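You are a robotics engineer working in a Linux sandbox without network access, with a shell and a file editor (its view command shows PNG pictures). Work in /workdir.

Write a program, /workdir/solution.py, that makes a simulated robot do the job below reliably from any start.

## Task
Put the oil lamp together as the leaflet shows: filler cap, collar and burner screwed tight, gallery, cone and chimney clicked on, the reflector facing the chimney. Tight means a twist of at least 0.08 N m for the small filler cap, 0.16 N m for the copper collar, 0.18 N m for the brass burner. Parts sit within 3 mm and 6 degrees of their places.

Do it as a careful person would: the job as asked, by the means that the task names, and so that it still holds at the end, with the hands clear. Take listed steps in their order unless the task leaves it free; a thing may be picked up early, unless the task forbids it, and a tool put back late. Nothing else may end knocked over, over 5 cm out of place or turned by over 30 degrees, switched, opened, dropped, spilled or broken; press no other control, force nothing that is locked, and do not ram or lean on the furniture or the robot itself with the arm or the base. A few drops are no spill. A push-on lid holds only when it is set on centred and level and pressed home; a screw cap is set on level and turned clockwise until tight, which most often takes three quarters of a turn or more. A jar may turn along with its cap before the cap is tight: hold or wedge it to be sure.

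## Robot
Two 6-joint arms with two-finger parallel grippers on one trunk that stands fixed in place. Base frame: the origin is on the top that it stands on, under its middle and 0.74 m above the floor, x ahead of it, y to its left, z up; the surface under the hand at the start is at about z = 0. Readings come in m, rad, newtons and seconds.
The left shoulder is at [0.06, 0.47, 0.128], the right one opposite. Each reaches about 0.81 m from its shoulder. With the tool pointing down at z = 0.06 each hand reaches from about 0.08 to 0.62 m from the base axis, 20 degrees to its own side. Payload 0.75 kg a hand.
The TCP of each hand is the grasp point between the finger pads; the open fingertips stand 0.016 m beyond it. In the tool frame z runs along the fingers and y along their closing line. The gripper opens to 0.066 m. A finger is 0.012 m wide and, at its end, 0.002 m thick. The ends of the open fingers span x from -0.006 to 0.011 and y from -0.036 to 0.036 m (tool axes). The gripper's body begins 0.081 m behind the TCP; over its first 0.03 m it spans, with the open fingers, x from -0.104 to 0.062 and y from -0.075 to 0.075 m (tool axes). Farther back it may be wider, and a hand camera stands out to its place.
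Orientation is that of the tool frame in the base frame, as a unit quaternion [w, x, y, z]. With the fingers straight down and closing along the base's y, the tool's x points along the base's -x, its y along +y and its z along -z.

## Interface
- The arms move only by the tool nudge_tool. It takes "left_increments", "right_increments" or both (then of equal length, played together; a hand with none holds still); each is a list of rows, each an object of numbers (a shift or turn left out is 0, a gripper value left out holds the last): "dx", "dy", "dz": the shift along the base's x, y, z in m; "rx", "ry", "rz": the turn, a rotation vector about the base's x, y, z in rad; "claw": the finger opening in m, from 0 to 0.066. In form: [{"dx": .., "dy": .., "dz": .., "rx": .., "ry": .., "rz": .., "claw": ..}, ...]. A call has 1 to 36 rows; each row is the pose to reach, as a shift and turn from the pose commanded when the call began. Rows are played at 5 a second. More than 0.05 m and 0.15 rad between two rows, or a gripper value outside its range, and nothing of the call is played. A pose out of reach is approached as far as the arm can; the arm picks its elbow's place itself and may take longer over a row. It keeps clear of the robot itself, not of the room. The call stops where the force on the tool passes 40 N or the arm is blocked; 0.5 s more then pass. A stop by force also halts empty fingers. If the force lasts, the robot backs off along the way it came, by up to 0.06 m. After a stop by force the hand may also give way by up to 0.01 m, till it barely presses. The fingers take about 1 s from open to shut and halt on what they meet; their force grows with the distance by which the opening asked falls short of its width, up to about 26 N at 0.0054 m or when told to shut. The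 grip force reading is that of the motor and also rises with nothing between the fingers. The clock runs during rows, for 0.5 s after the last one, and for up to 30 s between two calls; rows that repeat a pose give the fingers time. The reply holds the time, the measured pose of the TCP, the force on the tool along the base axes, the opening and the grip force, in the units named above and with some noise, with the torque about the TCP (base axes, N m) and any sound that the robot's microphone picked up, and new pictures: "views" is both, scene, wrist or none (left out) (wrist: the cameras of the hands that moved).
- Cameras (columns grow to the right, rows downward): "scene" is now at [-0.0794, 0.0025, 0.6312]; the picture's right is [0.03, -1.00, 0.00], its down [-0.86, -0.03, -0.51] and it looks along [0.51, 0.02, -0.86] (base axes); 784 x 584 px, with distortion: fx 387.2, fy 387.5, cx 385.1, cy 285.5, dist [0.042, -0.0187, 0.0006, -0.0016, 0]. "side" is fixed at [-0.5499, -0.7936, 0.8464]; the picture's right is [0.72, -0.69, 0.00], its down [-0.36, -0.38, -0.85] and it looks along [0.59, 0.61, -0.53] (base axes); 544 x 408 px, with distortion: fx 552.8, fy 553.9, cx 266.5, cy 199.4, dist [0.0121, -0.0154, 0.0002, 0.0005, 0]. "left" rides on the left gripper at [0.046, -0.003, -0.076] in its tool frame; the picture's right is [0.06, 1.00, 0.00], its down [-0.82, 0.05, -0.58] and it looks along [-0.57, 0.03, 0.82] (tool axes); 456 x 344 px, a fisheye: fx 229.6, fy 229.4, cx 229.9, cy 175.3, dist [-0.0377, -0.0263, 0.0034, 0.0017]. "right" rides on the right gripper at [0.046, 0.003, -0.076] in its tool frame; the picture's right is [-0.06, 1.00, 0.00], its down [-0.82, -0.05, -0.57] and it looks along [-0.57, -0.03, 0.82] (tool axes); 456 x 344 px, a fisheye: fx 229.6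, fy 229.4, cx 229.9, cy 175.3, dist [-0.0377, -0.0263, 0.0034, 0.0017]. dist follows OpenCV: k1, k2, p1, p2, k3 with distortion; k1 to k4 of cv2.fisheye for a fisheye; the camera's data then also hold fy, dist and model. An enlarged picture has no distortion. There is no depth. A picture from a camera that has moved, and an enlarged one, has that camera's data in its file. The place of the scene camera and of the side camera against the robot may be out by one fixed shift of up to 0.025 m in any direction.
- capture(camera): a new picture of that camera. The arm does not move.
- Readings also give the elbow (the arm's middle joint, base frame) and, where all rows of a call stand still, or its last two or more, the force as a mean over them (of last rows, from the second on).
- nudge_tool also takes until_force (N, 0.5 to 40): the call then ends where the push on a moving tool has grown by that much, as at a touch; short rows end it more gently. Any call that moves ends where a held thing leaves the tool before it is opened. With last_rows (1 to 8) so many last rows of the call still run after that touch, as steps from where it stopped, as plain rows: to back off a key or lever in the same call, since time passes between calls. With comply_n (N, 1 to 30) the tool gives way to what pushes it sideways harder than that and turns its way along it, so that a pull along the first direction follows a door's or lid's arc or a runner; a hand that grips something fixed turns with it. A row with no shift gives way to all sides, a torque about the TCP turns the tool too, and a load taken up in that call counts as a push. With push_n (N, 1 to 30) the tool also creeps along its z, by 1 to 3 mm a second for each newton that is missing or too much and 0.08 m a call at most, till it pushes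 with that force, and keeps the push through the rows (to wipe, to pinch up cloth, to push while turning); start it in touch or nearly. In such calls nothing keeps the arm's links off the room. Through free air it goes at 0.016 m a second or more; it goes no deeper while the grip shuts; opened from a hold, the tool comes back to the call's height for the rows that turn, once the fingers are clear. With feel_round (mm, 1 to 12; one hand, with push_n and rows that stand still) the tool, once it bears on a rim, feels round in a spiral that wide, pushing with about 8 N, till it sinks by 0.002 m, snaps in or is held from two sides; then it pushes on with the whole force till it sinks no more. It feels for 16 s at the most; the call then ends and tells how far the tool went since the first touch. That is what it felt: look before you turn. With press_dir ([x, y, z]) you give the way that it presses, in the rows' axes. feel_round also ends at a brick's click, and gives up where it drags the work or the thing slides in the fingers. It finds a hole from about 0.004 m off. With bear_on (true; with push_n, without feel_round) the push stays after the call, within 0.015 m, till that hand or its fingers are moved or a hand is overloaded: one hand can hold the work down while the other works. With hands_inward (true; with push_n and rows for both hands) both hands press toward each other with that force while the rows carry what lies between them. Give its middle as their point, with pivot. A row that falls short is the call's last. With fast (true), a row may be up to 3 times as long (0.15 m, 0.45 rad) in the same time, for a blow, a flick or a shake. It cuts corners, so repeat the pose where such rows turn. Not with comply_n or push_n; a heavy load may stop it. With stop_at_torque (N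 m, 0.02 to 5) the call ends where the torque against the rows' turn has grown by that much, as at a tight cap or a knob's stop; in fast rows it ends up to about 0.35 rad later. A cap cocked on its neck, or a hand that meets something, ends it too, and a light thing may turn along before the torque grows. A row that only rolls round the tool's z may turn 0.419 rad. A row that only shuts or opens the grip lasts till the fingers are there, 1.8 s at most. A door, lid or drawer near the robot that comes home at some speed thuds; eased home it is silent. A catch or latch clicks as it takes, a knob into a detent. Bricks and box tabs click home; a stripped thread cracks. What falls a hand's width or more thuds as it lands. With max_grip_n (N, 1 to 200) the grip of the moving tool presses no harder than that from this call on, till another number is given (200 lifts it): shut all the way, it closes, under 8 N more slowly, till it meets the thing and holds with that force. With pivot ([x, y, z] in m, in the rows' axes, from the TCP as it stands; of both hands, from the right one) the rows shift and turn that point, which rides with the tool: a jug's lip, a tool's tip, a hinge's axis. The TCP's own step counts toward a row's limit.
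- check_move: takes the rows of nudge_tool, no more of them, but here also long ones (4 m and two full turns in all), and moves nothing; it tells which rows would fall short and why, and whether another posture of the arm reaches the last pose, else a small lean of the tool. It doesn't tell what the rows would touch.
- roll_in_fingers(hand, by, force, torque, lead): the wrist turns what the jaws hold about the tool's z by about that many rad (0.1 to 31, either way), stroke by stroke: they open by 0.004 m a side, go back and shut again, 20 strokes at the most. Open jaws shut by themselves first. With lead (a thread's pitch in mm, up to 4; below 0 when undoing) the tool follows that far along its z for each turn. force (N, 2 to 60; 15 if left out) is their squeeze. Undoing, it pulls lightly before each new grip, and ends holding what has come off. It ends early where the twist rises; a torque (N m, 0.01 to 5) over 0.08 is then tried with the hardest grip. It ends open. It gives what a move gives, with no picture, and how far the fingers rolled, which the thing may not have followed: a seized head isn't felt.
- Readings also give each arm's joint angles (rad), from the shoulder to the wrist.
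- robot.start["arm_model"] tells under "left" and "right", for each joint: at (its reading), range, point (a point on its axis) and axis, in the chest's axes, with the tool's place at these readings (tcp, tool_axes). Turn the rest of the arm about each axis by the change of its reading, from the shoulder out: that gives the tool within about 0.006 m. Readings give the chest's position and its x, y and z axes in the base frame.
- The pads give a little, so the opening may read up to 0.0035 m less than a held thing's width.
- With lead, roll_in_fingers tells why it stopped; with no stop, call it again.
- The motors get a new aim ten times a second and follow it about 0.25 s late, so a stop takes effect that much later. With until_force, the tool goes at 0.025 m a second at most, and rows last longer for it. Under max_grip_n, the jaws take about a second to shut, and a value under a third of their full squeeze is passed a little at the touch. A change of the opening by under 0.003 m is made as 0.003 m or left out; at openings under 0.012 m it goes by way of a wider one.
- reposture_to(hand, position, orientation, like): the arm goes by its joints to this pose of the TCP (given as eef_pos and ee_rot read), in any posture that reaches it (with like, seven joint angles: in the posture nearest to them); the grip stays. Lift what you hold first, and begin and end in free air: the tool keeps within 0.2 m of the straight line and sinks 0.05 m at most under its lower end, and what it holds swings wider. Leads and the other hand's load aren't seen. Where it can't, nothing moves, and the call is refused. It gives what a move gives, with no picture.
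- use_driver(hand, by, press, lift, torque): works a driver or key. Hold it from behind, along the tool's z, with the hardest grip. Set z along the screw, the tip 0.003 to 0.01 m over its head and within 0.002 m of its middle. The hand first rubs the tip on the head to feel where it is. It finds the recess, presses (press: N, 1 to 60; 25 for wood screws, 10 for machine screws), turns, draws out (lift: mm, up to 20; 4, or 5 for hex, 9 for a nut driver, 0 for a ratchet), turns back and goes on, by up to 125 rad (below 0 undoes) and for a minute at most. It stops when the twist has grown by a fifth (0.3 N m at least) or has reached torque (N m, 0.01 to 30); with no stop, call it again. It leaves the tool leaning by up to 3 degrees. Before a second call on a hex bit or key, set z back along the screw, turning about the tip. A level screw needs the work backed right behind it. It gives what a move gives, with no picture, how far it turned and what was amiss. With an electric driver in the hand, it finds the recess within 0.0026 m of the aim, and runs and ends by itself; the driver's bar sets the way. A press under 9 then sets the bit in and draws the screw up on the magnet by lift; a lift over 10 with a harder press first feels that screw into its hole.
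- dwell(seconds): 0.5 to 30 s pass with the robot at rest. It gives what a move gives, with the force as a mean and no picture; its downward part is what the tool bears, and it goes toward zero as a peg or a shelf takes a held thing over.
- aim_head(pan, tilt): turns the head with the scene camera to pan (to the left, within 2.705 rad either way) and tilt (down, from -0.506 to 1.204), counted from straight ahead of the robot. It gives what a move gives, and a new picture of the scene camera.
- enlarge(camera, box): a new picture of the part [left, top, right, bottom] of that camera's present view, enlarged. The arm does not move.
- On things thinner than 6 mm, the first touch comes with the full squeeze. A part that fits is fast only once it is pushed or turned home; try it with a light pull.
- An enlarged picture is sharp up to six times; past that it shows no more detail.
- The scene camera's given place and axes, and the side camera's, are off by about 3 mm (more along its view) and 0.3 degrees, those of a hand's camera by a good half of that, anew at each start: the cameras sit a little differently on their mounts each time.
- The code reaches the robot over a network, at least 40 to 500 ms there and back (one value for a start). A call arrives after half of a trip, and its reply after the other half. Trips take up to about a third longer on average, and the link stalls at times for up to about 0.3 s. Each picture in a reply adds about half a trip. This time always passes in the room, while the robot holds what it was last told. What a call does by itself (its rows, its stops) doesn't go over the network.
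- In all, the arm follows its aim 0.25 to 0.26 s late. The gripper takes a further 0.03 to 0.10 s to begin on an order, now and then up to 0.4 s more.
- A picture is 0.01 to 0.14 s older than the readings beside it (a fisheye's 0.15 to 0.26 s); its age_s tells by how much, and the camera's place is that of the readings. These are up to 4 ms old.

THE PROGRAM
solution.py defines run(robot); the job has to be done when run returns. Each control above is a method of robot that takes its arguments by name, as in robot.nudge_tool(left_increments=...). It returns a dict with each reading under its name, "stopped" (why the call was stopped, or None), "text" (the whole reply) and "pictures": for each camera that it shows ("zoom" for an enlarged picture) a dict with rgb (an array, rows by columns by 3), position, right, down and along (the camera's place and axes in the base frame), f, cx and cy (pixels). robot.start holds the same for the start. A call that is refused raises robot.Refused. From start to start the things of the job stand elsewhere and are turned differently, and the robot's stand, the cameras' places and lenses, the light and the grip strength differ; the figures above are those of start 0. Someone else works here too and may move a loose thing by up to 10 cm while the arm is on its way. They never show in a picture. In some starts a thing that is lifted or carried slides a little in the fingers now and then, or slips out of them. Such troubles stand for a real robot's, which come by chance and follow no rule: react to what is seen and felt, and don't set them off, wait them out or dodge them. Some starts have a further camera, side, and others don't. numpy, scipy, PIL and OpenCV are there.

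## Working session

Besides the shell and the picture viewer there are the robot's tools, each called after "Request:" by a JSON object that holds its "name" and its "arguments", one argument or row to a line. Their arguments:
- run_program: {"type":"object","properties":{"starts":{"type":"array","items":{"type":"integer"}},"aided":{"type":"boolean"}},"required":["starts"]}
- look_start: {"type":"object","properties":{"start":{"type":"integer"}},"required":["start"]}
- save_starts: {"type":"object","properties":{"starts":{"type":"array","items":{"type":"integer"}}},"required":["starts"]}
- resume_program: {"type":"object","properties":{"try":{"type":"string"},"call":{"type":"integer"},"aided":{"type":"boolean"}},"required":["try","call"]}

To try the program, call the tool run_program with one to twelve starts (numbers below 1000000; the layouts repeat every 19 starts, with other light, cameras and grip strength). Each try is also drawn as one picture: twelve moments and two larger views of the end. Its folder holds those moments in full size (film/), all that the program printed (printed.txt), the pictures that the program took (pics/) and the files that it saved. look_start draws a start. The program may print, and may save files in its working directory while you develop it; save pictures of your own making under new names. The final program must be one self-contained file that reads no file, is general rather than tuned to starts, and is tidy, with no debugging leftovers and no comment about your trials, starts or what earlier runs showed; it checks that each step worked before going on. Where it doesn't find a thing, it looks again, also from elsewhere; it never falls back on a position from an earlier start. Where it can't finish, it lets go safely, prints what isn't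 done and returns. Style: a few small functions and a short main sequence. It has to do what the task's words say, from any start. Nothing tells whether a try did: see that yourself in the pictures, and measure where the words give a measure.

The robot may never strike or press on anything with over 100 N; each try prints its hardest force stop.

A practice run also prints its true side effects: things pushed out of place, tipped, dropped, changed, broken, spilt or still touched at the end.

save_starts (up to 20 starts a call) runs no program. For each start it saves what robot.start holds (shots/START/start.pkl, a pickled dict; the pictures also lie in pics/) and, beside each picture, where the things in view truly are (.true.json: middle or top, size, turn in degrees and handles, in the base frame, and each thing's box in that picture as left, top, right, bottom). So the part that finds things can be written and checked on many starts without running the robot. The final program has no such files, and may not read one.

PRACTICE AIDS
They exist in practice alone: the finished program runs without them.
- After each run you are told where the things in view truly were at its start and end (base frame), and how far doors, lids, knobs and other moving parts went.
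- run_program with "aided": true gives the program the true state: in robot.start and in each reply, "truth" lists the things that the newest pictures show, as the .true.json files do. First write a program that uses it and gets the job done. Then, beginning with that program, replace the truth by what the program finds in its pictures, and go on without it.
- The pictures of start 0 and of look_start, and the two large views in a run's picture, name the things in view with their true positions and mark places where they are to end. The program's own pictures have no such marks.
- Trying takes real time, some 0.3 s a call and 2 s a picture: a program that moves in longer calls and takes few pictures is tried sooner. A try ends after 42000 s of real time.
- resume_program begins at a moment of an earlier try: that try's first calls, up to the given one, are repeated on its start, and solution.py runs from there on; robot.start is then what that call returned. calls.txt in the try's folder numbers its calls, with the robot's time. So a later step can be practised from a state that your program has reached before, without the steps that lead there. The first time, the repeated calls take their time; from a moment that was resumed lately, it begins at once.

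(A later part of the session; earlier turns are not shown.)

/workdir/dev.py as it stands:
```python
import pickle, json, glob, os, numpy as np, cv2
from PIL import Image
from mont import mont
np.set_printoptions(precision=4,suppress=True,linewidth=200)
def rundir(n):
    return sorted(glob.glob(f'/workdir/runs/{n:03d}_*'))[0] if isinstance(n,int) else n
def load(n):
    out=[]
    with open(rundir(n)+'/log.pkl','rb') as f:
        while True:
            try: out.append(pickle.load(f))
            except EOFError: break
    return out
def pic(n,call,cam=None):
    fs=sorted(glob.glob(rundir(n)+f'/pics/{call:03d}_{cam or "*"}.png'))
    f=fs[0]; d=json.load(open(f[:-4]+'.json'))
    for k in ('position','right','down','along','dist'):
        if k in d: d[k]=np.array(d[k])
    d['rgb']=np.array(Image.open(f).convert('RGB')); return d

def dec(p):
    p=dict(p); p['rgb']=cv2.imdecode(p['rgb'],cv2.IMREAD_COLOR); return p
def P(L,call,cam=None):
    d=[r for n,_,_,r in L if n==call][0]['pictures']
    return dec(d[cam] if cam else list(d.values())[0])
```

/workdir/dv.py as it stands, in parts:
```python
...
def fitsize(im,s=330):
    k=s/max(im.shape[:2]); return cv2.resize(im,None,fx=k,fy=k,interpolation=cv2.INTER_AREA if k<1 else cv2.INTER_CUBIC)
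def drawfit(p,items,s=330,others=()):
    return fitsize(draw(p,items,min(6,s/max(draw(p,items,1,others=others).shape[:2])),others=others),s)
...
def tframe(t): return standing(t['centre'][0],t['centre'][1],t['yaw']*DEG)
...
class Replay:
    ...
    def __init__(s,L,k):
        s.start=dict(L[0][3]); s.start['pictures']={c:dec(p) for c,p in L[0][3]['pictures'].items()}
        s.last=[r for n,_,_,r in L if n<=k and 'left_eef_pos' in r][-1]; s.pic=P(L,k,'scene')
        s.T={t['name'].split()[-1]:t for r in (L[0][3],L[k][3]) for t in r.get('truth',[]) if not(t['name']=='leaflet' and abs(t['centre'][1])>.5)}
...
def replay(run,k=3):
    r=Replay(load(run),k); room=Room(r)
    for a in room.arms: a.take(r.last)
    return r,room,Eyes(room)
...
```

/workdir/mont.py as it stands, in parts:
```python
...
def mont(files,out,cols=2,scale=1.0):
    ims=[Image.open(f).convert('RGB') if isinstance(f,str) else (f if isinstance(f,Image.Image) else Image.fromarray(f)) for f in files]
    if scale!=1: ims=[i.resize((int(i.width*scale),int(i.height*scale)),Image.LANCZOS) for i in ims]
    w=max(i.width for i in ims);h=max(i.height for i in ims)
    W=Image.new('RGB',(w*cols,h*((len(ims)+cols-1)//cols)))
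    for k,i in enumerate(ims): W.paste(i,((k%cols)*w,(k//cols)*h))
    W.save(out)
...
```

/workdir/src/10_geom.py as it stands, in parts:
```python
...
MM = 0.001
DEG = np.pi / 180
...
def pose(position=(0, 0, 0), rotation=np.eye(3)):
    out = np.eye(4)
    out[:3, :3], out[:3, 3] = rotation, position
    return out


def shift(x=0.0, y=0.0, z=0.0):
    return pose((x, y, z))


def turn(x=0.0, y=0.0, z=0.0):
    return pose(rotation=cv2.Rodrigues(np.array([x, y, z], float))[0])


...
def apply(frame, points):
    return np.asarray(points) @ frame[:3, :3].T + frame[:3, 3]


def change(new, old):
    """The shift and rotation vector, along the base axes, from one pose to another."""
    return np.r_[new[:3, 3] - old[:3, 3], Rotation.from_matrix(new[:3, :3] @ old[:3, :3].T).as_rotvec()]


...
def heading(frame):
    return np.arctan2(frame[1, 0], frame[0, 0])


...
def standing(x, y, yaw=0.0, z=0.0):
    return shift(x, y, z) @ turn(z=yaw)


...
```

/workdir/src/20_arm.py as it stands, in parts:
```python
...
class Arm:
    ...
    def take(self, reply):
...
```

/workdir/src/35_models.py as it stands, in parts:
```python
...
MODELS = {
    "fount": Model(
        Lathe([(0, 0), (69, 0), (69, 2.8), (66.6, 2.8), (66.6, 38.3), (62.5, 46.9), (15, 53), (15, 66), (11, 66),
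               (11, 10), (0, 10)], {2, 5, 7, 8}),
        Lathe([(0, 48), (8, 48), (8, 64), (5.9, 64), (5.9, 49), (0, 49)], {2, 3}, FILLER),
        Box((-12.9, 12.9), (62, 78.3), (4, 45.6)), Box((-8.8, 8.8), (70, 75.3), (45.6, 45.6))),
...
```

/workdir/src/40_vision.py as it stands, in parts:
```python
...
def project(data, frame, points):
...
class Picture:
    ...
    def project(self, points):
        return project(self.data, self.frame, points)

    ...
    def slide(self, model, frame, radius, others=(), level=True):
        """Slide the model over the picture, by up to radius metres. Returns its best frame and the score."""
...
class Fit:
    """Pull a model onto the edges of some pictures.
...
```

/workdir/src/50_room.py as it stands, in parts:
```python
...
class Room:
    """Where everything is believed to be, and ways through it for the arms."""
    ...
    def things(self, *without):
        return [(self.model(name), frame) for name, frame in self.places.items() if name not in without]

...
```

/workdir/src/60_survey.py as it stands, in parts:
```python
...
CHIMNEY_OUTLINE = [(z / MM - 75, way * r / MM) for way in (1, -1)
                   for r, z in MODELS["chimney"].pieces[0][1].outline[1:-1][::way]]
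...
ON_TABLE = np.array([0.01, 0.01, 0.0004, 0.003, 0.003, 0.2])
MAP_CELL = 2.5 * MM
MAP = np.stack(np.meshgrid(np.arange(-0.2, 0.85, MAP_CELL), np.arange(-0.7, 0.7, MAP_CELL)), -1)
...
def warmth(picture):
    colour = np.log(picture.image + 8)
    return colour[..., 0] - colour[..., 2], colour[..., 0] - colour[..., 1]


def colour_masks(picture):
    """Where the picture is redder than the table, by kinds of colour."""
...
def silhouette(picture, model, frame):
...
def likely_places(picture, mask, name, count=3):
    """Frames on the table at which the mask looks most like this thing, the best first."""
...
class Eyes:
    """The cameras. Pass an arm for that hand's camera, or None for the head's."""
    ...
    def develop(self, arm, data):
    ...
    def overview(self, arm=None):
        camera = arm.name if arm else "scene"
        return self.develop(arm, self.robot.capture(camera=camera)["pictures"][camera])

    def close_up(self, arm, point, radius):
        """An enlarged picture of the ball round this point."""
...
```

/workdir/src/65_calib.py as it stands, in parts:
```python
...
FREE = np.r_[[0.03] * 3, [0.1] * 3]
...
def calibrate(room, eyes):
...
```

Request:
{"name": "run_program", "arguments": {
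  "starts": [0,1,2,3,4,5,6,7,8,9],
  "aided": true
}}

```text
start 0: the program ran to its end; ended at 103 s after 48 calls; force stops 0; side effects: none; picture: runs/022_start0/film.png
truly, at the start (base frame, m): lamp fount middle [0.255, -0.079, 0.033], turned -109.0 degrees; lamp wick middle [0.178, 0.341, 0.056], turned -66.0 degrees; tin reflector middle [0.202, 0.271, 0.097], turned -66.0 degrees; small filler cap middle [0.172, 0.076, 0.01], turned -16.0 degrees; copper collar middle [0.238, 0.122, 0.013], turned -175.0 degrees; brass burner middle [0.142, 0.148, 0.017], turned 111.0 degrees; pronged gallery middle [0.073, -0.173, 0.007], turned -81.0 degrees; flame cone middle [0.352, 0.13, 0.016], turned 43.0 degrees; glass chimney middle [0.31, -0.274, 0.031], turned 11.0 degrees; leaflet middle [0.519, -0.015, 0.133], turned -85.0 degrees; wick holder middle [0.197, 0.299, 0.023], turned -66.0 degrees
truly, at the end (base frame, m): lamp fount middle [0.255, -0.079, 0.033], turned -109.0 degrees; lamp wick middle [0.178, 0.341, 0.056], turned -66.0 degrees; tin reflector middle [0.202, 0.271, 0.097], turned -66.0 degrees; small filler cap middle [0.172, 0.076, 0.01], turned -16.0 degrees; copper collar middle [0.238, 0.122, 0.013], turned -175.0 degrees; brass burner middle [0.142, 0.148, 0.017], turned 111.0 degrees; pronged gallery middle [0.073, -0.173, 0.007], turned -81.0 degrees; flame cone middle [0.352, 0.13, 0.016], turned 43.0 degrees; glass chimney middle [0.31, -0.274, 0.031], turned 11.0 degrees; wick holder middle [0.197, 0.299, 0.023], turned -66.0 degrees; leaflet middle [0.43, -0.781, 0.133], turned 0.0 degrees

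start 1: the program crashed; ended at 54 s after 21 calls; force stops 0; side effects: none; picture: runs/022_start1/film.png
truly, at the start (base frame, m): lamp fount middle [0.161, 0.088, 0.033], turned -124.0 degrees; lamp wick middle [0.299, 0.33, 0.056], turned -80.0 degrees; tin reflector middle [0.305, 0.256, 0.097], turned -80.0 degrees; small filler cap middle [0.184, 0.238, 0.01], turned 98.0 degrees; copper collar middle [0.231, 0.407, 0.013], turned 95.0 degrees; brass burner middle [0.301, 0.112, 0.017], turned -95.0 degrees; pronged gallery middle [0.312, 0.014, 0.007], turned -3.0 degrees; flame cone middle [0.121, -0.197, 0.016], turned -158.0 degrees; glass chimney middle [0.259, -0.123, 0.034], turned -170.0 degrees; wick holder middle [0.307, 0.285, 0.023], turned -80.0 degrees; leaflet middle [0.492, 0.126, 0.133], turned -94.0 degrees; leaflet middle [0.43, -0.731, 0.133], turned 0.0 degrees
truly, at the end (base frame, m): lamp fount middle [0.161, 0.088, 0.033], turned -124.0 degrees; lamp wick middle [0.299, 0.33, 0.056], turned -80.0 degrees; tin reflector middle [0.305, 0.256, 0.097], turned -80.0 degrees; small filler cap middle [0.184, 0.238, 0.01], turned 98.0 degrees; copper collar middle [0.231, 0.407, 0.013], turned 95.0 degrees; brass burner middle [0.301, 0.112, 0.017], turned -95.0 degrees; pronged gallery middle [0.312, 0.014, 0.007], turned -3.0 degrees; flame cone middle [0.121, -0.197, 0.016], turned -158.0 degrees; glass chimney middle [0.259, -0.123, 0.034], turned -170.0 degrees; leaflet middle [0.43, -0.731, 0.133], turned 0.0 degrees; wick holder middle [0.307, 0.285, 0.023], turned -80.0 degrees
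Traceback (most recent call last):
  File "solution.py", line 1042, in run
    calibrate(room,eyes)
    ~~~~~~~~~^^^^^^^^^^^
  File "solution.py", line 957, in calibrate
    raise Trouble(f"the {arm.name} hand's camera does not find the fount")
<run_path>.Trouble: the left hand's camera does not find the fount

start 2: the program ran to its end; ended at 96 s after 49 calls; force stops 0; side effects: none; picture: runs/022_start2/film.png
truly, at the start (base frame, m): lamp fount middle [0.216, 0.084, 0.033], turned -7.0 degrees; lamp wick middle [0.301, 0.363, 0.056], turned -82.0 degrees; tin reflector middle [0.304, 0.289, 0.097], turned -82.0 degrees; small filler cap middle [0.347, -0.028, 0.01], turned -5.0 degrees; copper collar middle [0.122, 0.225, 0.013], turned 107.0 degrees; brass burner middle [0.242, -0.245, 0.017], turned -119.0 degrees; pronged gallery middle [0.183, -0.128, 0.007], turned 7.0 degrees; flame cone middle [0.303, -0.134, 0.016], turned 168.0 degrees; glass chimney middle [0.413, -0.336, 0.031], turned -56.0 degrees; wick holder middle [0.307, 0.317, 0.023], turned -82.0 degrees; leaflet middle [0.535, 0.038, 0.133], turned -78.0 degrees
truly, at the end (base frame, m): lamp fount middle [0.216, 0.084, 0.033], turned -7.0 degrees; lamp wick middle [0.301, 0.363, 0.056], turned -82.0 degrees; tin reflector middle [0.304, 0.289, 0.097], turned -82.0 degrees; small filler cap middle [0.347, -0.028, 0.01], turned -5.0 degrees; copper collar middle [0.122, 0.225, 0.013], turned 107.0 degrees; brass burner middle [0.242, -0.245, 0.017], turned -119.0 degrees; pronged gallery middle [0.183, -0.128, 0.007], turned 7.0 degrees; flame cone middle [0.303, -0.134, 0.016], turned 168.0 degrees; glass chimney middle [0.413, -0.336, 0.031], turned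 -56.0 degrees; wick holder middle [0.307, 0.317, 0.023], turned -82.0 degrees; leaflet middle [0.48, -0.781, 0.133], turned 0.0 degrees

start 3: the program ran to its end; ended at 106 s after 46 calls; force stops 0; side effects: none; picture: runs/022_start3/film.png
truly, at the start (base frame, m): lamp fount middle [0.236, -0.032, 0.033], turned -129.0 degrees; lamp wick middle [0.3, 0.214, 0.056], turned -90.0 degrees; tin reflector middle [0.293, 0.14, 0.097], turned -90.0 degrees; small filler cap middle [0.185, 0.182, 0.01], turned 163.0 degrees; copper collar middle [0.204, 0.243, 0.013], turned -18.0 degrees; brass burner middle [-0.001, -0.124, 0.017], turned 149.0 degrees; pronged gallery middle [0.27, -0.252, 0.007], turned -78.0 degrees; flame cone middle [0.083, -0.249, 0.016], turned 136.0 degrees; glass chimney middle [0.38, -0.249, 0.031], turned -34.0 degrees; wick holder middle [0.3, 0.168, 0.023], turned -90.0 degrees; leaflet middle [0.568, -0.128, 0.133], turned -100.0 degrees
truly, at the end (base frame, m): lamp fount middle [0.236, -0.032, 0.033], turned -129.0 degrees; lamp wick middle [0.3, 0.214, 0.056], turned -90.0 degrees; tin reflector middle [0.293, 0.14, 0.097], turned -90.0 degrees; small filler cap middle [0.185, 0.182, 0.01], turned 163.0 degrees; copper collar middle [0.204, 0.243, 0.013], turned -18.0 degrees; brass burner middle [-0.001, -0.124, 0.017], turned 149.0 degrees; pronged gallery middle [0.27, -0.252, 0.007], turned -78.0 degrees; flame cone middle [0.083, -0.249, 0.016], turned 136.0 degrees; glass chimney middle [0.38, -0.249, 0.031], turned -34.0 degrees; wick holder middle [0.3, 0.168, 0.023], turned -90.0 degrees

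start 4: the program ran to its end; ended at 101 s after 48 calls; force stops 0; side effects: none; picture: runs/022_start4/film.png
truly, at the start (base frame, m): lamp fount middle [0.321, 0.023, 0.033], turned -66.0 degrees; lamp wick middle [0.267, 0.298, 0.056], turned -121.0 degrees; tin reflector middle [0.222, 0.238, 0.097], turned -121.0 degrees; small filler cap middle [0.13, 0.195, 0.01], turned 35.0 degrees; copper collar middle [0.369, 0.164, 0.013], turned 131.0 degrees; brass burner middle [0.101, -0.249, 0.017], turned 29.0 degrees; pronged gallery middle [0.212, -0.356, 0.007], turned -21.0 degrees; flame cone middle [0.176, -0.055, 0.016], turned 71.0 degrees; glass chimney middle [0.334, -0.226, 0.034], turned 167.0 degrees; wick holder middle [0.242, 0.258, 0.023], turned -121.0 degrees; leaflet middle [0.589, -0.006, 0.133], turned -86.0 degrees
truly, at the end (base frame, m): lamp fount middle [0.321, 0.023, 0.033], turned -66.0 degrees; lamp wick middle [0.267, 0.298, 0.056], turned -121.0 degrees; tin reflector middle [0.222, 0.238, 0.097], turned -121.0 degrees; small filler cap middle [0.13, 0.195, 0.01], turned 35.0 degrees; copper collar middle [0.369, 0.164, 0.013], turned 131.0 degrees; brass burner middle [0.101, -0.249, 0.017], turned 29.0 degrees; pronged gallery middle [0.212, -0.356, 0.007], turned -21.0 degrees; flame cone middle [0.176, -0.055, 0.016], turned 71.0 degrees; glass chimney middle [0.334, -0.226, 0.034], turned 167.0 degrees; wick holder middle [0.242, 0.258, 0.023], turned -121.0 degrees; leaflet middle [0.48, -0.831, 0.133], turned 0.0 degrees

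start 5: the program ran to its end; ended at 90 s after 48 calls; force stops 0; side effects: none; picture: runs/022_start5/film.png
truly, at the start (base frame, m): lamp fount middle [0.234, 0.051, 0.033], turned -109.0 degrees; lamp wick middle [0.201, 0.326, 0.056], turned -52.0 degrees; tin reflector middle [0.241, 0.264, 0.097], turned -52.0 degrees; small filler cap middle [0.074, 0.264, 0.01], turned 105.0 degrees; copper collar middle [0.388, 0.277, 0.013], turned 73.0 degrees; brass burner middle [0.156, -0.124, 0.017], turned -111.0 degrees; pronged gallery middle [0.427, -0.298, 0.007], turned 64.0 degrees; flame cone middle [0.382, 0.074, 0.016], turned 132.0 degrees; glass chimney middle [0.259, -0.222, 0.031], turned -162.0 degrees; wick holder middle [0.23, 0.29, 0.023], turned -52.0 degrees; leaflet middle [0.551, 0.107, 0.133], turned -91.0 degrees
truly, at the end (base frame, m): lamp fount middle [0.234, 0.051, 0.033], turned -109.0 degrees; lamp wick middle [0.201, 0.326, 0.056], turned -52.0 degrees; tin reflector middle [0.241, 0.264, 0.097], turned -52.0 degrees; small filler cap middle [0.074, 0.264, 0.01], turned 105.0 degrees; copper collar middle [0.388, 0.277, 0.013], turned 73.0 degrees; brass burner middle [0.156, -0.124, 0.017], turned -111.0 degrees; pronged gallery middle [0.427, -0.298, 0.007], turned 64.0 degrees; flame cone middle [0.382, 0.074, 0.016], turned 132.0 degrees; glass chimney middle [0.259, -0.222, 0.031], turned -162.0 degrees; wick holder middle [0.23, 0.29, 0.023], turned -52.0 degrees; leaflet middle [0.48, -0.781, 0.133], turned 0.0 degrees

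start 6: the program ran to its end; ended at 95 s after 48 calls; force stops 0; side effects: none; picture: runs/022_start6/film.png
truly, at the start (base frame, m): lamp fount middle [0.233, 0.065, 0.033], turned 15.0 degrees; lamp wick middle [0.346, 0.35, 0.056], turned -96.0 degrees; tin reflector middle [0.332, 0.277, 0.097], turned -96.0 degrees; small filler cap middle [0.084, 0.061, 0.01], turned -68.0 degrees; copper collar middle [0.08, 0.236, 0.013], turned 4.0 degrees; brass burner middle [0.12, -0.168, 0.017], turned -132.0 degrees; pronged gallery middle [0.223, -0.139, 0.007], turned -116.0 degrees; flame cone middle [0.312, -0.082, 0.016], turned 87.0 degrees; glass chimney middle [0.33, -0.318, 0.034], turned -85.0 degrees; leaflet middle [0.514, -0.014, 0.133], turned -82.0 degrees; wick holder middle [0.341, 0.304, 0.023], turned -96.0 degrees
truly, at the end (base frame, m): lamp fount middle [0.233, 0.065, 0.033], turned 15.0 degrees; lamp wick middle [0.346, 0.35, 0.056], turned -96.0 degrees; tin reflector middle [0.332, 0.277, 0.097], turned -96.0 degrees; small filler cap middle [0.084, 0.061, 0.01], turned -68.0 degrees; copper collar middle [0.08, 0.236, 0.013], turned 4.0 degrees; brass burner middle [0.12, -0.168, 0.017], turned -132.0 degrees; pronged gallery middle [0.223, -0.139, 0.007], turned -116.0 degrees; flame cone middle [0.312, -0.082, 0.016], turned 87.0 degrees; glass chimney middle [0.33, -0.318, 0.034], turned -85.0 degrees; wick holder middle [0.341, 0.304, 0.023], turned -96.0 degrees; leaflet middle [0.48, -0.781, 0.133], turned 0.0 degrees

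start 7: the program ran to its end; ended at 107 s after 49 calls; force stops 0; side effects: none; picture: runs/022_start7/film.png
truly, at the start (base frame, m): lamp fount middle [0.36, 0.0, 0.033], turned 23.0 degrees; lamp wick middle [0.301, 0.274, 0.056], turned -95.0 degrees; tin reflector middle [0.288, 0.201, 0.097], turned -95.0 degrees; small filler cap middle [0.221, 0.355, 0.01], turned 170.0 degrees; copper collar middle [0.462, 0.319, 0.013], turned -49.0 degrees; brass burner middle [0.249, -0.163, 0.017], turned -102.0 degrees; pronged gallery middle [0.18, -0.026, 0.007], turned 70.0 degrees; flame cone middle [0.467, -0.14, 0.016], turned 102.0 degrees; glass chimney middle [0.252, -0.273, 0.034], turned -162.0 degrees; wick holder middle [0.297, 0.228, 0.023], turned -95.0 degrees; leaflet middle [0.628, 0.079, 0.133], turned -86.0 degrees
truly, at the end (base frame, m): lamp fount middle [0.36, 0.0, 0.033], turned 23.0 degrees; lamp wick middle [0.301, 0.274, 0.056], turned -95.0 degrees; tin reflector middle [0.288, 0.201, 0.097], turned -95.0 degrees; small filler cap middle [0.221, 0.355, 0.01], turned 170.0 degrees; copper collar middle [0.462, 0.319, 0.013], turned -49.0 degrees; brass burner middle [0.249, -0.163, 0.017], turned -102.0 degrees; pronged gallery middle [0.18, -0.026, 0.007], turned 70.0 degrees; flame cone middle [0.467, -0.14, 0.016], turned 102.0 degrees; glass chimney middle [0.252, -0.273, 0.034], turned -162.0 degrees; wick holder middle [0.297, 0.228, 0.023], turned -95.0 degrees; leaflet middle [0.53, -0.731, 0.133], turned 0.0 degrees

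start 8: the program ran to its end; ended at 101 s after 51 calls; force stops 0; side effects: none; picture: runs/022_start8/film.png
truly, at the start (base frame, m): lamp fount middle [0.295, -0.066, 0.033], turned -74.0 degrees; lamp wick middle [0.289, 0.192, 0.056], turned -84.0 degrees; tin reflector middle [0.29, 0.118, 0.097], turned -84.0 degrees; small filler cap middle [0.183, 0.336, 0.01], turned 61.0 degrees; copper collar middle [0.3, 0.283, 0.013], turned 80.0 degrees; brass burner middle [0.047, -0.118, 0.017], turned 143.0 degrees; pronged gallery middle [0.177, -0.369, 0.007], turned 45.0 degrees; flame cone middle [0.122, -0.157, 0.016], turned 11.0 degrees; glass chimney middle [0.352, -0.343, 0.034], turned -78.0 degrees; wick holder middle [0.294, 0.146, 0.023], turned -84.0 degrees; leaflet middle [0.566, -0.103, 0.133], turned -98.0 degrees
truly, at the end (base frame, m): lamp fount middle [0.295, -0.066, 0.033], turned -74.0 degrees; lamp wick middle [0.289, 0.192, 0.056], turned -84.0 degrees; tin reflector middle [0.29, 0.118, 0.097], turned -84.0 degrees; small filler cap middle [0.183, 0.336, 0.01], turned 61.0 degrees; copper collar middle [0.3, 0.283, 0.013], turned 80.0 degrees; brass burner middle [0.047, -0.118, 0.017], turned 143.0 degrees; pronged gallery middle [0.177, -0.369, 0.007], turned 45.0 degrees; flame cone middle [0.122, -0.157, 0.016], turned 11.0 degrees; glass chimney middle [0.352, -0.343, 0.034], turned -78.0 degrees; leaflet middle [0.48, -0.831, 0.133], turned 0.0 degrees

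start 9: the program ran to its end; ended at 89 s after 47 calls; force stops 0; side effects: none; picture: runs/022_start9/film.png
truly, at the start (base frame, m): lamp fount middle [0.334, 0.103, 0.033], turned -48.0 degrees; lamp wick middle [0.39, 0.365, 0.056], turned -73.0 degrees; tin reflector middle [0.405, 0.292, 0.097], turned -73.0 degrees; small filler cap middle [0.112, 0.175, 0.01], turned -65.0 degrees; copper collar middle [0.079, 0.264, 0.013], turned -71.0 degrees; brass burner middle [0.391, -0.109, 0.017], turned 27.0 degrees; pronged gallery middle [0.22, -0.065, 0.007], turned 153.0 degrees; flame cone middle [0.246, -0.17, 0.016], turned -2.0 degrees; glass chimney middle [0.358, -0.26, 0.034], turned 124.0 degrees; wick holder middle [0.403, 0.32, 0.023], turned -73.0 degrees; leaflet middle [0.602, -0.006, 0.133], turned -96.0 degrees
truly, at the end (base frame, m): lamp fount middle [0.334, 0.103, 0.033], turned -48.0 degrees; lamp wick middle [0.39, 0.365, 0.056], turned -73.0 degrees; tin reflector middle [0.405, 0.292, 0.097], turned -73.0 degrees; small filler cap middle [0.112, 0.175, 0.01], turned -65.0 degrees; copper collar middle [0.079, 0.264, 0.013], turned -71.0 degrees; brass burner middle [0.391, -0.109, 0.017], turned 27.0 degrees; pronged gallery middle [0.22, -0.065, 0.007], turned 153.0 degrees; flame cone middle [0.246, -0.17, 0.016], turned -2.0 degrees; glass chimney middle [0.358, -0.26, 0.034], turned 124.0 degrees; wick holder middle [0.403, 0.32, 0.023], turned -73.0 degrees; leaflet middle [0.53, -0.731, 0.133], turned 0.0 degrees
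```

```bash
cd /workdir; for s in 0 1 2 3 4 5 6 7 8 9; do echo "== $s"; grep -E "^(CMP|MISS)" runs/022_start$s/notes.txt;  grep -vE "^(CMP|MISS|misses|fount view| )" runs/022_start$s/notes.txt | awk '{printf "%s %s %s, ", substr($1,1,4),$2,substr($3,1,1)}'; echo; grep "fount view" runs/022_start$s/notes.txt | awk '{printf "%.2f ",$3}'; echo; done; cat runs/022_start1/notes.txt
```

```text
== 0
MISSING ['chimney']
CMP refl[10  1] foun[ 9 -3]0 leaf[6 0]1 hold[7 0]0 gall[ 6 -3] burn[ 9 -6] coll[ 7 -2] cone[ 8 -1] cap[ 7 -2] 
foun 0.875 T, hold 0.611 T, foun 0.888 T, hold 0.617 T, chim 0.142 T, chim 0.143 T, chim 0.142 T, gall 0.81 T, burn 0.835 T, coll 0.833 T, cone 0.869 T, cap 0.71 T, 
0.93 0.92 0.88 0.90 0.86 0.95 0.87 0.92 0.94 0.84 0.92 0.93 0.91 0.96 
== 1
foun 0.905 T, hold 0.595 T, 
0.64 0.47 0.30 0.35 0.37 0.38 0.39 
== 2
MISSING ['chimney']
CMP refl[7 0] foun[ 4 -1]0 leaf[ 3 -1]0 hold[5 1]0 gall[ 3 -3] burn[6 2] coll[3 0] cone[ 4 -3] cap[ 4 -3] 
foun 0.871 T, hold 0.458 T, foun 0.88 T, hold 0.519 T, chim 0.131 T, chim 0.124 T, chim 0.128 T, gall 0.832 T, burn 0.895 T, coll 0.811 T, cone 0.854 T, cap 0.89 T, 
0.52 0.65 0.78 0.87 0.90 0.80 0.91 0.93 0.85 0.94 0.88 0.92 0.90 0.95 
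== 3
MISSING []
CMP refl[1 0] foun[-2 -1]0 leaf[-1 -4]1 hold[-1  0]0 chim[-4 -2] gall[-3 -3] burn[ 1 -3] coll[-1  1] cone[-4 -2] cap[-2  0] 
foun 0.886 T, hold 0.564 T, foun 0.89 T, hold 0.555 T, chim 0.688 T, gall 0.812 T, burn 0.9 T, coll 0.87 T, cone 0.868 T, cap 0.84 T, 
0.90 0.91 0.92 0.91 0.87 0.88 0.89 0.93 0.91 0.94 0.88 0.96 0.88 0.91 
== 4
MISSING ['chimney']
CMP refl[0 5] foun[1 4]1 leaf[-1  8]-1 hold[-2  6]1 gall[ 3 -1] burn[-5 -3] coll[-1  4] cone[0 2] cap[-3  3] 
foun 0.913 T, hold 0.487 T, foun 0.895 T, hold 0.454 T, chim 0.232 T, chim 0.107 T, chim 0.06 T, gall 0.799 T, burn 0.893 T, coll 0.86 T, cone 0.699 T, cap 0.88 T, 
0.91 0.87 0.93 0.91 0.90 0.91 0.89 0.93 0.83 0.94 0.94 0.85 0.91 0.90 
== 5
MISSING ['collar']
CMP refl[ 6 -1] foun[ 3 -3]0 leaf[ 4 -7]-2 hold[ 3 -2]0 chim[ 0 -5] gall[ 3 -7] burn[3 2] cone[ 4 -4] cap[ 3 -1] 
foun 0.873 T, hold 0.505 T, foun 0.884 T, hold 0.557 T, chim 0.732 T, gall 0.809 T, burn 0.928 T, coll 0.884 F, coll 0.0 F, coll 0.021 F, cone 0.877 T, cap 0.83 T, 
0.91 0.87 0.96 0.94 0.88 0.93 0.91 0.94 0.93 0.87 0.94 0.96 0.96 0.91 
== 6
MISSING ['chimney']
CMP refl[-6  6] foun[-5  4]0 leaf[-5  9]1 hold[-8  6]1 gall[-1  1] burn[2 5] coll[-9  2] cone[-2  4] cap[-6  0] 
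foun 0.887 T, hold 0.571 T, foun 0.897 T, hold 0.623 T, chim 0.094 T, chim 0.194 T, chim 0.151 T, gall 0.794 T, burn 0.928 T, coll 0.844 T, cone 0.902 T, cap 0.69 T, 
0.84 0.89 0.93 0.89 0.88 0.91 0.90 0.94 0.83 0.92 0.93 0.94 0.92 0.91 
== 7
MISSING ['collar']
CMP refl[-2  3] foun[-3  1]0 leaf[-3  1]-1 hold[-4  3]0 chim[-5 -2] gall[-4  1] burn[-4  6] cone[-2  0] cap[-4  4] 
foun 0.883 T, hold 0.601 T, foun 0.899 T, hold 0.606 T, chim 0.1 T, chim 0.639 T, gall 0.803 T, burn 0.905 T, coll 0.928 F, coll 0.047 F, coll 0.0 F, cone 0.902 T, cap 0.91 T, 
0.90 0.91 0.84 0.91 0.89 0.89 0.95 0.92 0.91 0.89 0.92 0.89 0.96 0.90 
== 8
MISSING ['chimney', 'collar']
CMP refl[5 1] foun[6 0]0 leaf[6 3]-1 hold[3 1]0 gall[ 5 -4] burn[ 8 -5] cone[ 4 -2] cap[2 2] 
foun 0.902 T, hold 0.691 T, foun 0.892 T, hold 0.704 T, chim 0.086 T, chim 0.09 T, chim 0.097 T, gall 0.779 T, burn 0.942 T, coll 0.938 F, coll 0.0 F, coll 0.065 F, cone 0.87 T, cap 0.86 T, 
0.50 0.94 0.90 0.93 0.94 0.85 0.90 0.94 0.91 0.93 0.85 0.93 0.88 0.93 
== 9
MISSING []
CMP refl[ 5 -3] foun[ 2 -4]0 leaf[  0 -11]0 hold[ 3 -3]-1 chim[-1 -8] gall[-1 -4] burn[-5 -9] coll[ 1 -1] cone[-2 -6] cap[ 0 -2] 
foun 0.904 T, hold 0.617 T, foun 0.91 T, hold 0.608 T, chim 0.319 T, chim 0.602 T, gall 0.856 T, burn 0.958 T, coll 0.807 T, cone 0.821 T, cap 0.8 T, 
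0.59 0.92 0.91 0.93 0.90 0.92 0.88 0.94 0.93 0.87 0.92 0.89 0.91 0.96 
fount 0.905 True [0.16 0.1  0.  ]
holder 0.595 True [ 0.31  0.3  -0.  ]
fount view 0.642 [-15.61 -21.66  -1.98  -2.3    2.81  -8.74]
fount view 0.468 [-7.44  4.91  6.2   4.39  1.97 -3.29]
fount view 0.297 [-14.14  -7.22   3.72  -1.74   3.27   2.18]
fount view 0.349 [ 6.69 -0.95 -2.29 -2.54  1.49 -1.65]
fount view 0.37 [-4.11  3.92 -8.84 -1.32  1.67  3.54]
fount view 0.382 [-16.16   5.5    8.42   2.37   3.68  -1.29]
fount view 0.385 [ 2.21  7.69  0.75 -1.05 -0.27  0.41]
```

```bash
cd /workdir && cat > t4.py <<'E'
from dv import *
ims=[]
for s in (0,2,4,6,8):
    L=load(f'runs/022_start{s}'); caps=[n for n,nm,_,_ in L if nm=='capture']; k=caps[-2]
    r,room,eyes=replay(f'runs/022_start{s}',k); p=eyes.overview(); m=colour_masks(p)['pale']
    t=r.T['chimney']; c=p.project(np.array(t['centre'])).astype(int)
    im=p.data['rgb'].copy(); sp=likely_places(p,m,'chimney'); print(s,[(f[:2,3],heading(f)/DEG) for f in sp],t['centre'])
    cr=lambda a:cv2.resize(a[max(c[1]-70,0):c[1]+70,c[0]-70:c[0]+70],(280,280))
    ims.append((cr(im),cr((np.dstack([m]*3)*255).astype(np.uint8)),fitsize(P(L,k+3)['rgb'],280)))
mont([x[i] for i in range(3) for x in ims],'v/a.png',5)
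for s in range(10):
  if s!=1:
    L=load(f'runs/022_start{s}'); caps=[n for n,nm,_,_ in L if nm=='capture']; k=caps[-2]
    r,room,eyes=replay(f'runs/022_start{s}',k); p=eyes.overview()
    z=eyes.develop(None,P(L,k+1)); g=standing(*r.T['fount']['centre'][:2],r.T['fount']['yaw']*DEG)@shift(y=-.0047)
    f=Fit(MODELS['fount'],[z],z.slide(MODELS['fount'],g,.04)[0],np.r_[FREE[:3],ON_TABLE[3:]]); p.frame=pose(g[:3,3]-f.frame[:3,3])@p.frame
    ob,og=warmth(p); v=ob[(p.free>0)&(p.image.mean(2)>45)]; sel=(p.free>0)&(p.image.mean(2)>45)&(ob<np.percentile(v,5)+.18); tb,tg=np.median(ob[sel]),np.median(og[sel])
    print(s,'table %.2f %.2f'%(tb,tg),end=' | ')
    for n in ('cap','collar','burner','gallery','cone','fount'):
        ins=silhouette(p,MODELS[n],tframe(r.T[n]))>0; a,b=np.median(ob[ins]),np.median(og[ins]); print(n[:4],'%.2f %.2f (%.2f %.2f)'%(a,b,b/a,(b-tg-.19)/(a-tb-.33)),end=' ')
    print()
E
python t4.py
```

```text
0 [(array([ 0.36, -0.67]), np.float64(174.0)), (array([ 0.31, -0.27]), np.float64(84.0)), (array([ 0.53, -0.67]), np.float64(174.0))] [0.31, -0.274, 0.031]
2 [(array([ 0.36, -0.67]), np.float64(174.0)), (array([ 0.59, -0.67]), np.float64(0.0)), (array([ 0.42, -0.33]), np.float64(59.99999999999999))] [0.413, -0.336, 0.031]
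4 [(array([ 0.38, -0.24]), np.float64(-18.00000000000001)), (array([ 0.34, -0.23]), np.float64(168.0)), (array([-0.06,  0.6 ]), np.float64(-167.99999999999997))] [0.334, -0.226, 0.034]
6 [(array([ 0.34, -0.68]), np.float64(180.0)), (array([ 0.58, -0.67]), np.float64(180.0)), (array([-0.17,  0.17]), np.float64(108.0))] [0.33, -0.318, 0.034]
8 [(array([ 0.37, -0.35]), np.float64(-84.00000000000003)), (array([0.55, 0.07]), np.float64(168.0)), (array([0.25, 0.59]), np.float64(29.999999999999996))] [0.352, -0.343, 0.034]
0 table -0.24 -0.16 | cap 0.62 0.12 (0.20 0.17) coll 0.68 0.40 (0.59 0.62) burn 0.80 0.21 (0.26 0.24) gall 1.11 0.34 (0.30 0.30) cone -0.14 -0.10 (0.70 0.58) foun 1.26 1.12 (0.89 0.93) 
2 table -0.22 -0.13 | cap 0.55 0.11 (0.21 0.13) coll 0.68 0.42 (0.61 0.63) burn 0.92 0.29 (0.31 0.29) gall 1.01 0.35 (0.34 0.32) cone -0.10 -0.06 (0.63 0.56) foun 1.12 1.02 (0.91 0.95) 
3 table -0.26 -0.16 | cap 0.62 0.11 (0.17 0.14) coll 0.67 0.38 (0.57 0.59) burn 0.84 0.26 (0.31 0.30) gall 0.92 0.30 (0.32 0.31) cone -0.14 -0.10 (0.72 0.61) foun 1.24 1.12 (0.90 0.94) 
4 table -0.18 -0.11 | cap 0.60 0.16 (0.26 0.17) coll 0.71 0.44 (0.62 0.64) burn 0.96 0.30 (0.32 0.28) gall 0.96 0.33 (0.34 0.31) cone -0.05 -0.04 (0.87 0.62) foun 1.22 1.09 (0.90 0.95) 
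5 table -0.23 -0.15 | cap 0.60 0.11 (0.18 0.13) coll 0.64 0.38 (0.59 0.61) burn 0.88 0.27 (0.30 0.29) gall 0.65 0.21 (0.33 0.31) cone -0.12 -0.07 (0.60 0.53) foun 1.16 1.06 (0.92 0.96) 
6 table -0.13 -0.10 | cap 0.70 0.19 (0.27 0.20) coll 0.75 0.44 (0.58 0.63) burn 0.94 0.30 (0.32 0.29) gall 0.96 0.34 (0.35 0.33) cone -0.01 -0.03 (3.13 0.59) foun 1.20 1.04 (0.87 0.95) 
7 table -0.15 -0.12 | cap 0.56 0.06 (0.11 -0.01) coll 0.72 0.38 (0.53 0.58) burn 0.97 0.30 (0.30 0.28) gall 1.09 0.35 (0.32 0.31) cone -0.04 -0.05 (1.36 0.56) foun 1.26 1.08 (0.86 0.94) 
8 table -0.17 -0.11 | cap 0.62 0.10 (0.16 0.04) coll 0.75 0.43 (0.57 0.59) burn 1.02 0.33 (0.32 0.29) gall 1.09 0.36 (0.33 0.30) cone -0.02 -0.04 (2.08 0.65) foun 1.30 1.14 (0.88 0.93) 
9 table -0.19 -0.13 | cap 0.67 0.16 (0.24 0.18) coll 0.71 0.41 (0.58 0.62) burn 0.85 0.26 (0.30 0.27) gall 1.05 0.36 (0.35 0.33) cone -0.06 -0.06 (0.95 0.61) foun 1.10 1.00 (0.91 0.98) 
```

View /workdir/v/a.png

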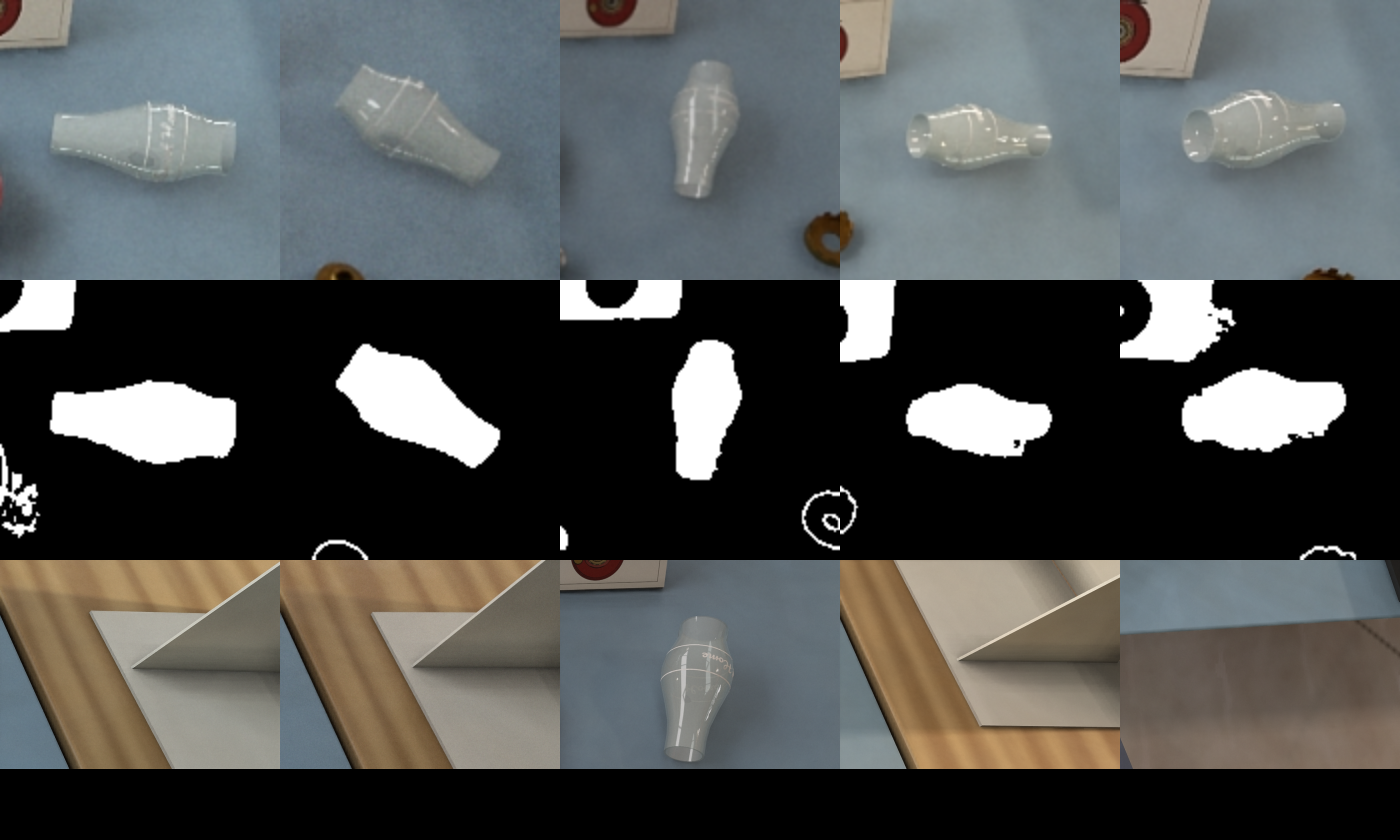

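```bash
cd /workdir && cat > t4.py <<'E'
from dv import *
ims=[]
for s in (4,0,8):
    L=load(f'runs/022_start{s}'); caps=[n for n,nm,_,_ in L if nm=='capture']; k=caps[-2]
    r,room,eyes=replay(f'runs/022_start{s}',k); p=eyes.overview(); m=colour_masks(p)['pale']
    spots = p.project(np.dstack([MAP, np.full(MAP.shape[:2], .033)])).astype(np.float32)
    fa=cv2.remap(m,spots,None,cv2.INTER_LINEAR); ims.append((np.dstack([fa]*3)*255).astype(np.uint8)); 
    for f in likely_places(p,m,'chimney'):
        c=(apply(f,np.c_[np.array(CHIMNEY_OUTLINE)*MM,np.zeros(len(CHIMNEY_OUTLINE))])[:,:2]-MAP[0,0])/MAP_CELL
        cv2.polylines(ims[-1],[c.round().astype(np.int32)],True,(255,0,0))
mont(ims,'v/a.png',3)
E
python t4.py
```

```text
(no output)
```

View /workdir/v/a.png

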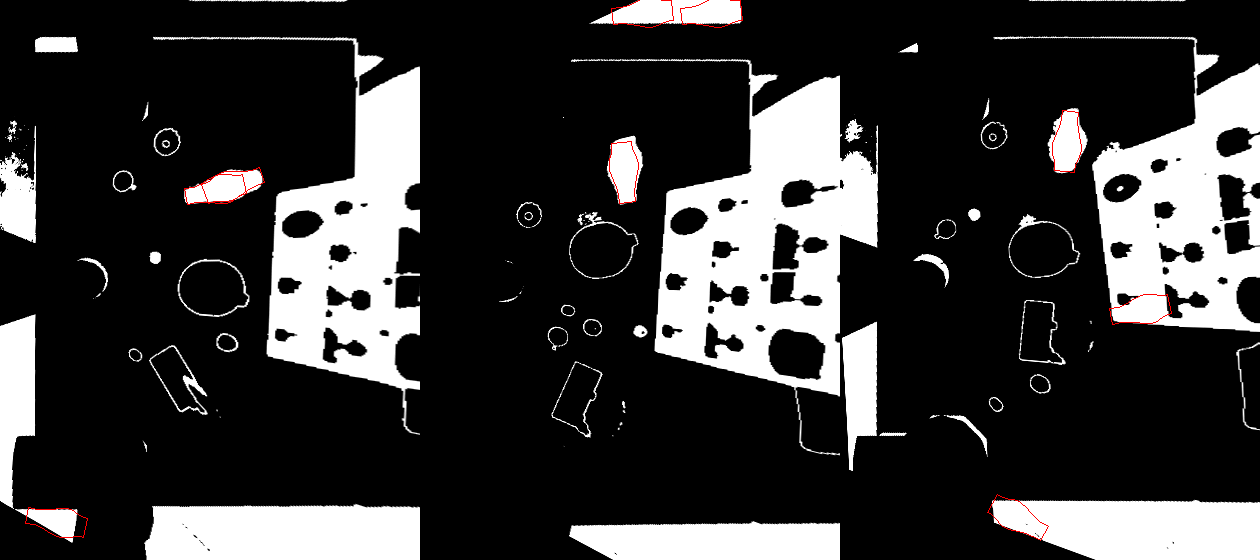

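```bash
cd /workdir && cat > t4.py <<'E'
from dv import *
ims=[]
for s in (1,2,8,9):
    L=load(f'runs/022_start{s}'); k=[n for n,nm,kw,_ in L if nm=='enlarge' and kw['camera']=='left'][0]
    r,room,eyes=replay(f'runs/022_start{s}',3); A=room.arms[0]; A.take([r for n,_,_,r in L if n<k and 'left_eef_pos' in r][-1])
    p=eyes.develop(A,P(L,k)); g=standing(*r.T['fount']['centre'][:2],r.T['fount']['yaw']*DEG)@shift(y=-.0047); m=MODELS['fount']
    out=[]
    for a in (-.24,-.12,0,.12,.24):
        st,sc=p.slide(m,g@turn(z=a),.06,level=False); f=Fit(m,[p],g,FREE,(),st); f2=Fit(m,[p],g,FREE,(),st,(24,20,17,14,14,11,11,8,6,4,3,3)); out.append(f2)
        print(s,a,'%.2f %.2f %.2f'%(sc,f.match,f2.match),change(f2.frame,g)*[1e3,1e3,1e3,57,57,57])
    ims.append(drawfit(p,[(m,max(out,key=lambda f:f.match).frame)],340))
mont(ims,'v/a.png',4)
E
python t4.py
```

```text
1 -0.24 0.66 0.66 0.51 [-14.97  -9.51  -2.18  -3.17   2.79  -7.59]
1 -0.12 0.66 0.66 0.51 [-14.69 -11.31  -3.46  -6.74   2.33  -8.03]
1 0 0.65 0.80 0.88 [-14.94  -9.1   -2.07  -1.88   3.01   6.07]
1 0.12 0.81 0.88 0.88 [-14.94  -9.1   -2.07  -1.88   3.01   6.07]
1 0.24 0.69 0.88 0.88 [-14.94  -9.1   -2.07  -1.88   3.01   6.07]
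2 -0.24 0.59 0.60 0.61 [ -1.03  11.99   0.15   1.62   1.66 -13.51]
2 -0.12 0.57 0.58 0.69 [-1.03 12.02  0.25  1.86  1.43  1.28]
2 0 0.72 0.82 0.82 [-1.03 12.06  0.2   1.95  1.4   3.46]
2 0.12 0.67 0.82 0.82 [-1.04 12.06  0.2   1.95  1.4   3.45]
2 0.24 0.59 0.56 0.62 [-1.11 12.    0.24  2.04  1.26 17.03]
8 -0.24 0.65 0.71 0.70 [  9.05   3.72   0.86   1.38  -1.45 -13.18]
8 -0.12 0.66 0.78 0.94 [ 9.05  3.7   0.88  1.15 -1.65  1.39]
8 0 0.86 0.94 0.94 [ 9.05  3.7   0.88  1.15 -1.65  1.39]
8 0.12 0.70 0.78 0.94 [ 9.05  3.7   0.88  1.15 -1.65  1.39]
8 0.24 0.67 0.73 0.72 [ 9.02  3.7   0.82  0.99 -1.72 14.75]
9 -0.24 0.67 0.63 0.89 [12.23 11.5  -4.07  3.33 -1.56 -3.71]
9 -0.12 0.83 0.91 0.89 [12.24 11.5  -4.07  3.33 -1.56 -3.7 ]
9 0 0.75 0.89 0.89 [12.23 11.49 -4.07  3.33 -1.56 -3.7 ]
9 0.12 0.69 0.70 0.89 [12.24 11.5  -4.07  3.33 -1.56 -3.7 ]
9 0.24 0.70 0.73 0.70 [12.15 11.43 -3.96  3.07 -1.98 10.09]
```

View /workdir/v/a.png

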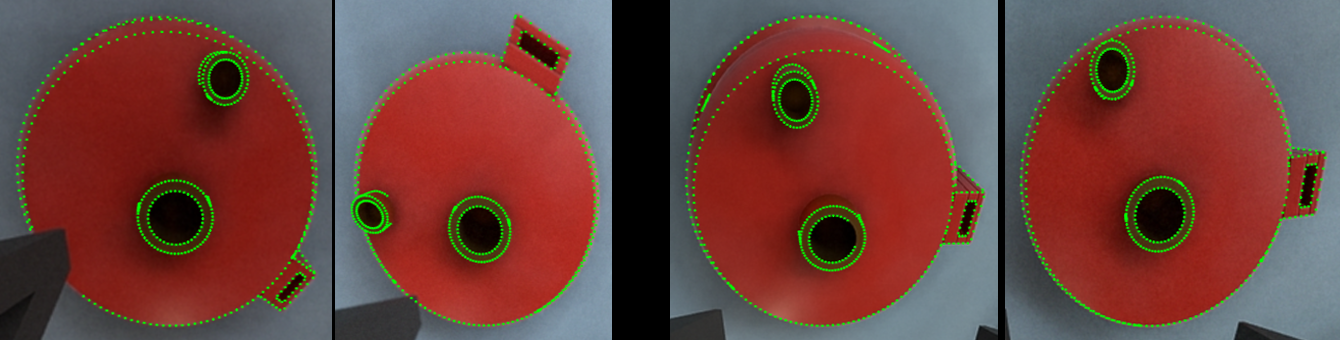

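```bash
cd /workdir && cat >> dv.py <<'E'
class Tape:
    """plays a log back, whatever is asked"""
    class Refused(Exception): pass
    def __init__(s,run,k=0):
        s.L=load(run); s.n=k; s.start=s.get(0); s.T={}
    def get(s,k):
        r=dict(s.L[k][3]); r['pictures']={c:dec(p) for c,p in r['pictures'].items()}
        if hasattr(s,'T'): s.T.update({t['name'].split()[-1]:t for t in r.get('truth',[]) if not(t['name']=='leaflet' and abs(t['centre'][1])>.5)})
        return r
    def __getattr__(s,name):
        if name=='T': raise AttributeError
        def call(**kw):
            s.n+=1
            if s.n>=len(s.L) or s.L[s.n][1]!=name: raise EOFError(f'tape differs at {s.n}: {name}')
            return s.get(s.n)
        return call
E
cat > t4.py <<'E'
from dv import *
import dv
ims=[]
def sf(room, eyes, arm, first):
    guess, model = room.places["fount"], room.lamp
    picture = eyes.close_up(arm, apply(guess, [0, 0, 0.035]), 0.125 if first else 0.095)
    for angle in (-0.12, 0, 0.12):
        start,sc = picture.slide(model, guess @ turn(z=angle), 0.06 if first else 0.025, level=False)
        f=Fit(model, [picture], guess, FREE, room.things("fount", "leaflet"), start); print(sc,f.match,change(start,guess)*1000,change(f.frame,guess)*1000)
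    ims.append(drawfit(picture,[(model,guess),(model,start)],400)); raise EOFError
dv.sight_fount=sf
for s in (1,2,8):
    r=Tape(f'runs/022_start{s}'); room=Room(r); eyes=Eyes(room)
    try: calibrate(room,eyes)
    except EOFError as e: print(e)
mont(ims,'v/a.png',3)
E
python t4.py
```

```text
  . fount 0.905 True [0.16 0.1  0.  ]
  . holder 0.595 True [ 0.31  0.3  -0.  ]
0.5242059230804443 0.6416309012875536 [ -15.05  -19.82   10.51    0.      0.   -120.  ] [ -15.61  -21.66   -1.98  -40.35   49.28 -153.39]
0.5451348423957825 0.5517970401691332 [-18.38 -19.78   9.87   0.     0.     0.  ] [-13.62 -21.27  -2.42 -18.1  -35.21  28.35]
0.6375211477279663 0.5369978858350951 [-15.27 -21.97  11.9    0.     0.   120.  ] [-14.49 -21.08  -1.95   0.8    4.92  95.35]

  . fount 0.871 True [ 0.24  0.08 -0.01]
  . holder 0.458 True [ 0.33  0.32 -0.  ]
0.5062208771705627 0.3418803418803419 [ -21.13    4.45   -9.24    0.      0.   -120.  ] [-25.89   7.71  -7.26  32.99  66.79 -97.71]
0.5518231391906738 0.48329621380846327 [-29.14   5.04 -12.04   0.     0.     0.  ] [-25.67  10.13  -2.94  62.42 -35.21  42.37]
0.5564072728157043 0.5173160173160173 [-31.22   9.03 -15.21   0.     0.   120.  ] [-25.47  11.01  -0.42   9.89 -41.3  109.06]

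  . fount 0.902 True [ 0.31 -0.08 -0.01]
  . holder 0.691 True [0.31 0.14 0.  ]
0.4281770586967468 0.4066147859922179 [ -17.72    9.57  -19.29    0.      0.   -120.  ] [-13.92  11.26  -9.73  11.42 -39.84 -61.3 ]
0.53620845079422 0.5009560229445507 [-14.27  12.62 -20.5    0.     0.     0.  ] [-12.96  14.21  -7.89  15.06  -3.1   25.52]
0.5456262230873108 0.42234848484848486 [ -9.65  16.11 -21.51   0.     0.   120.  ] [-12.23  14.9   -9.07   3.02  22.52  79.19]
```

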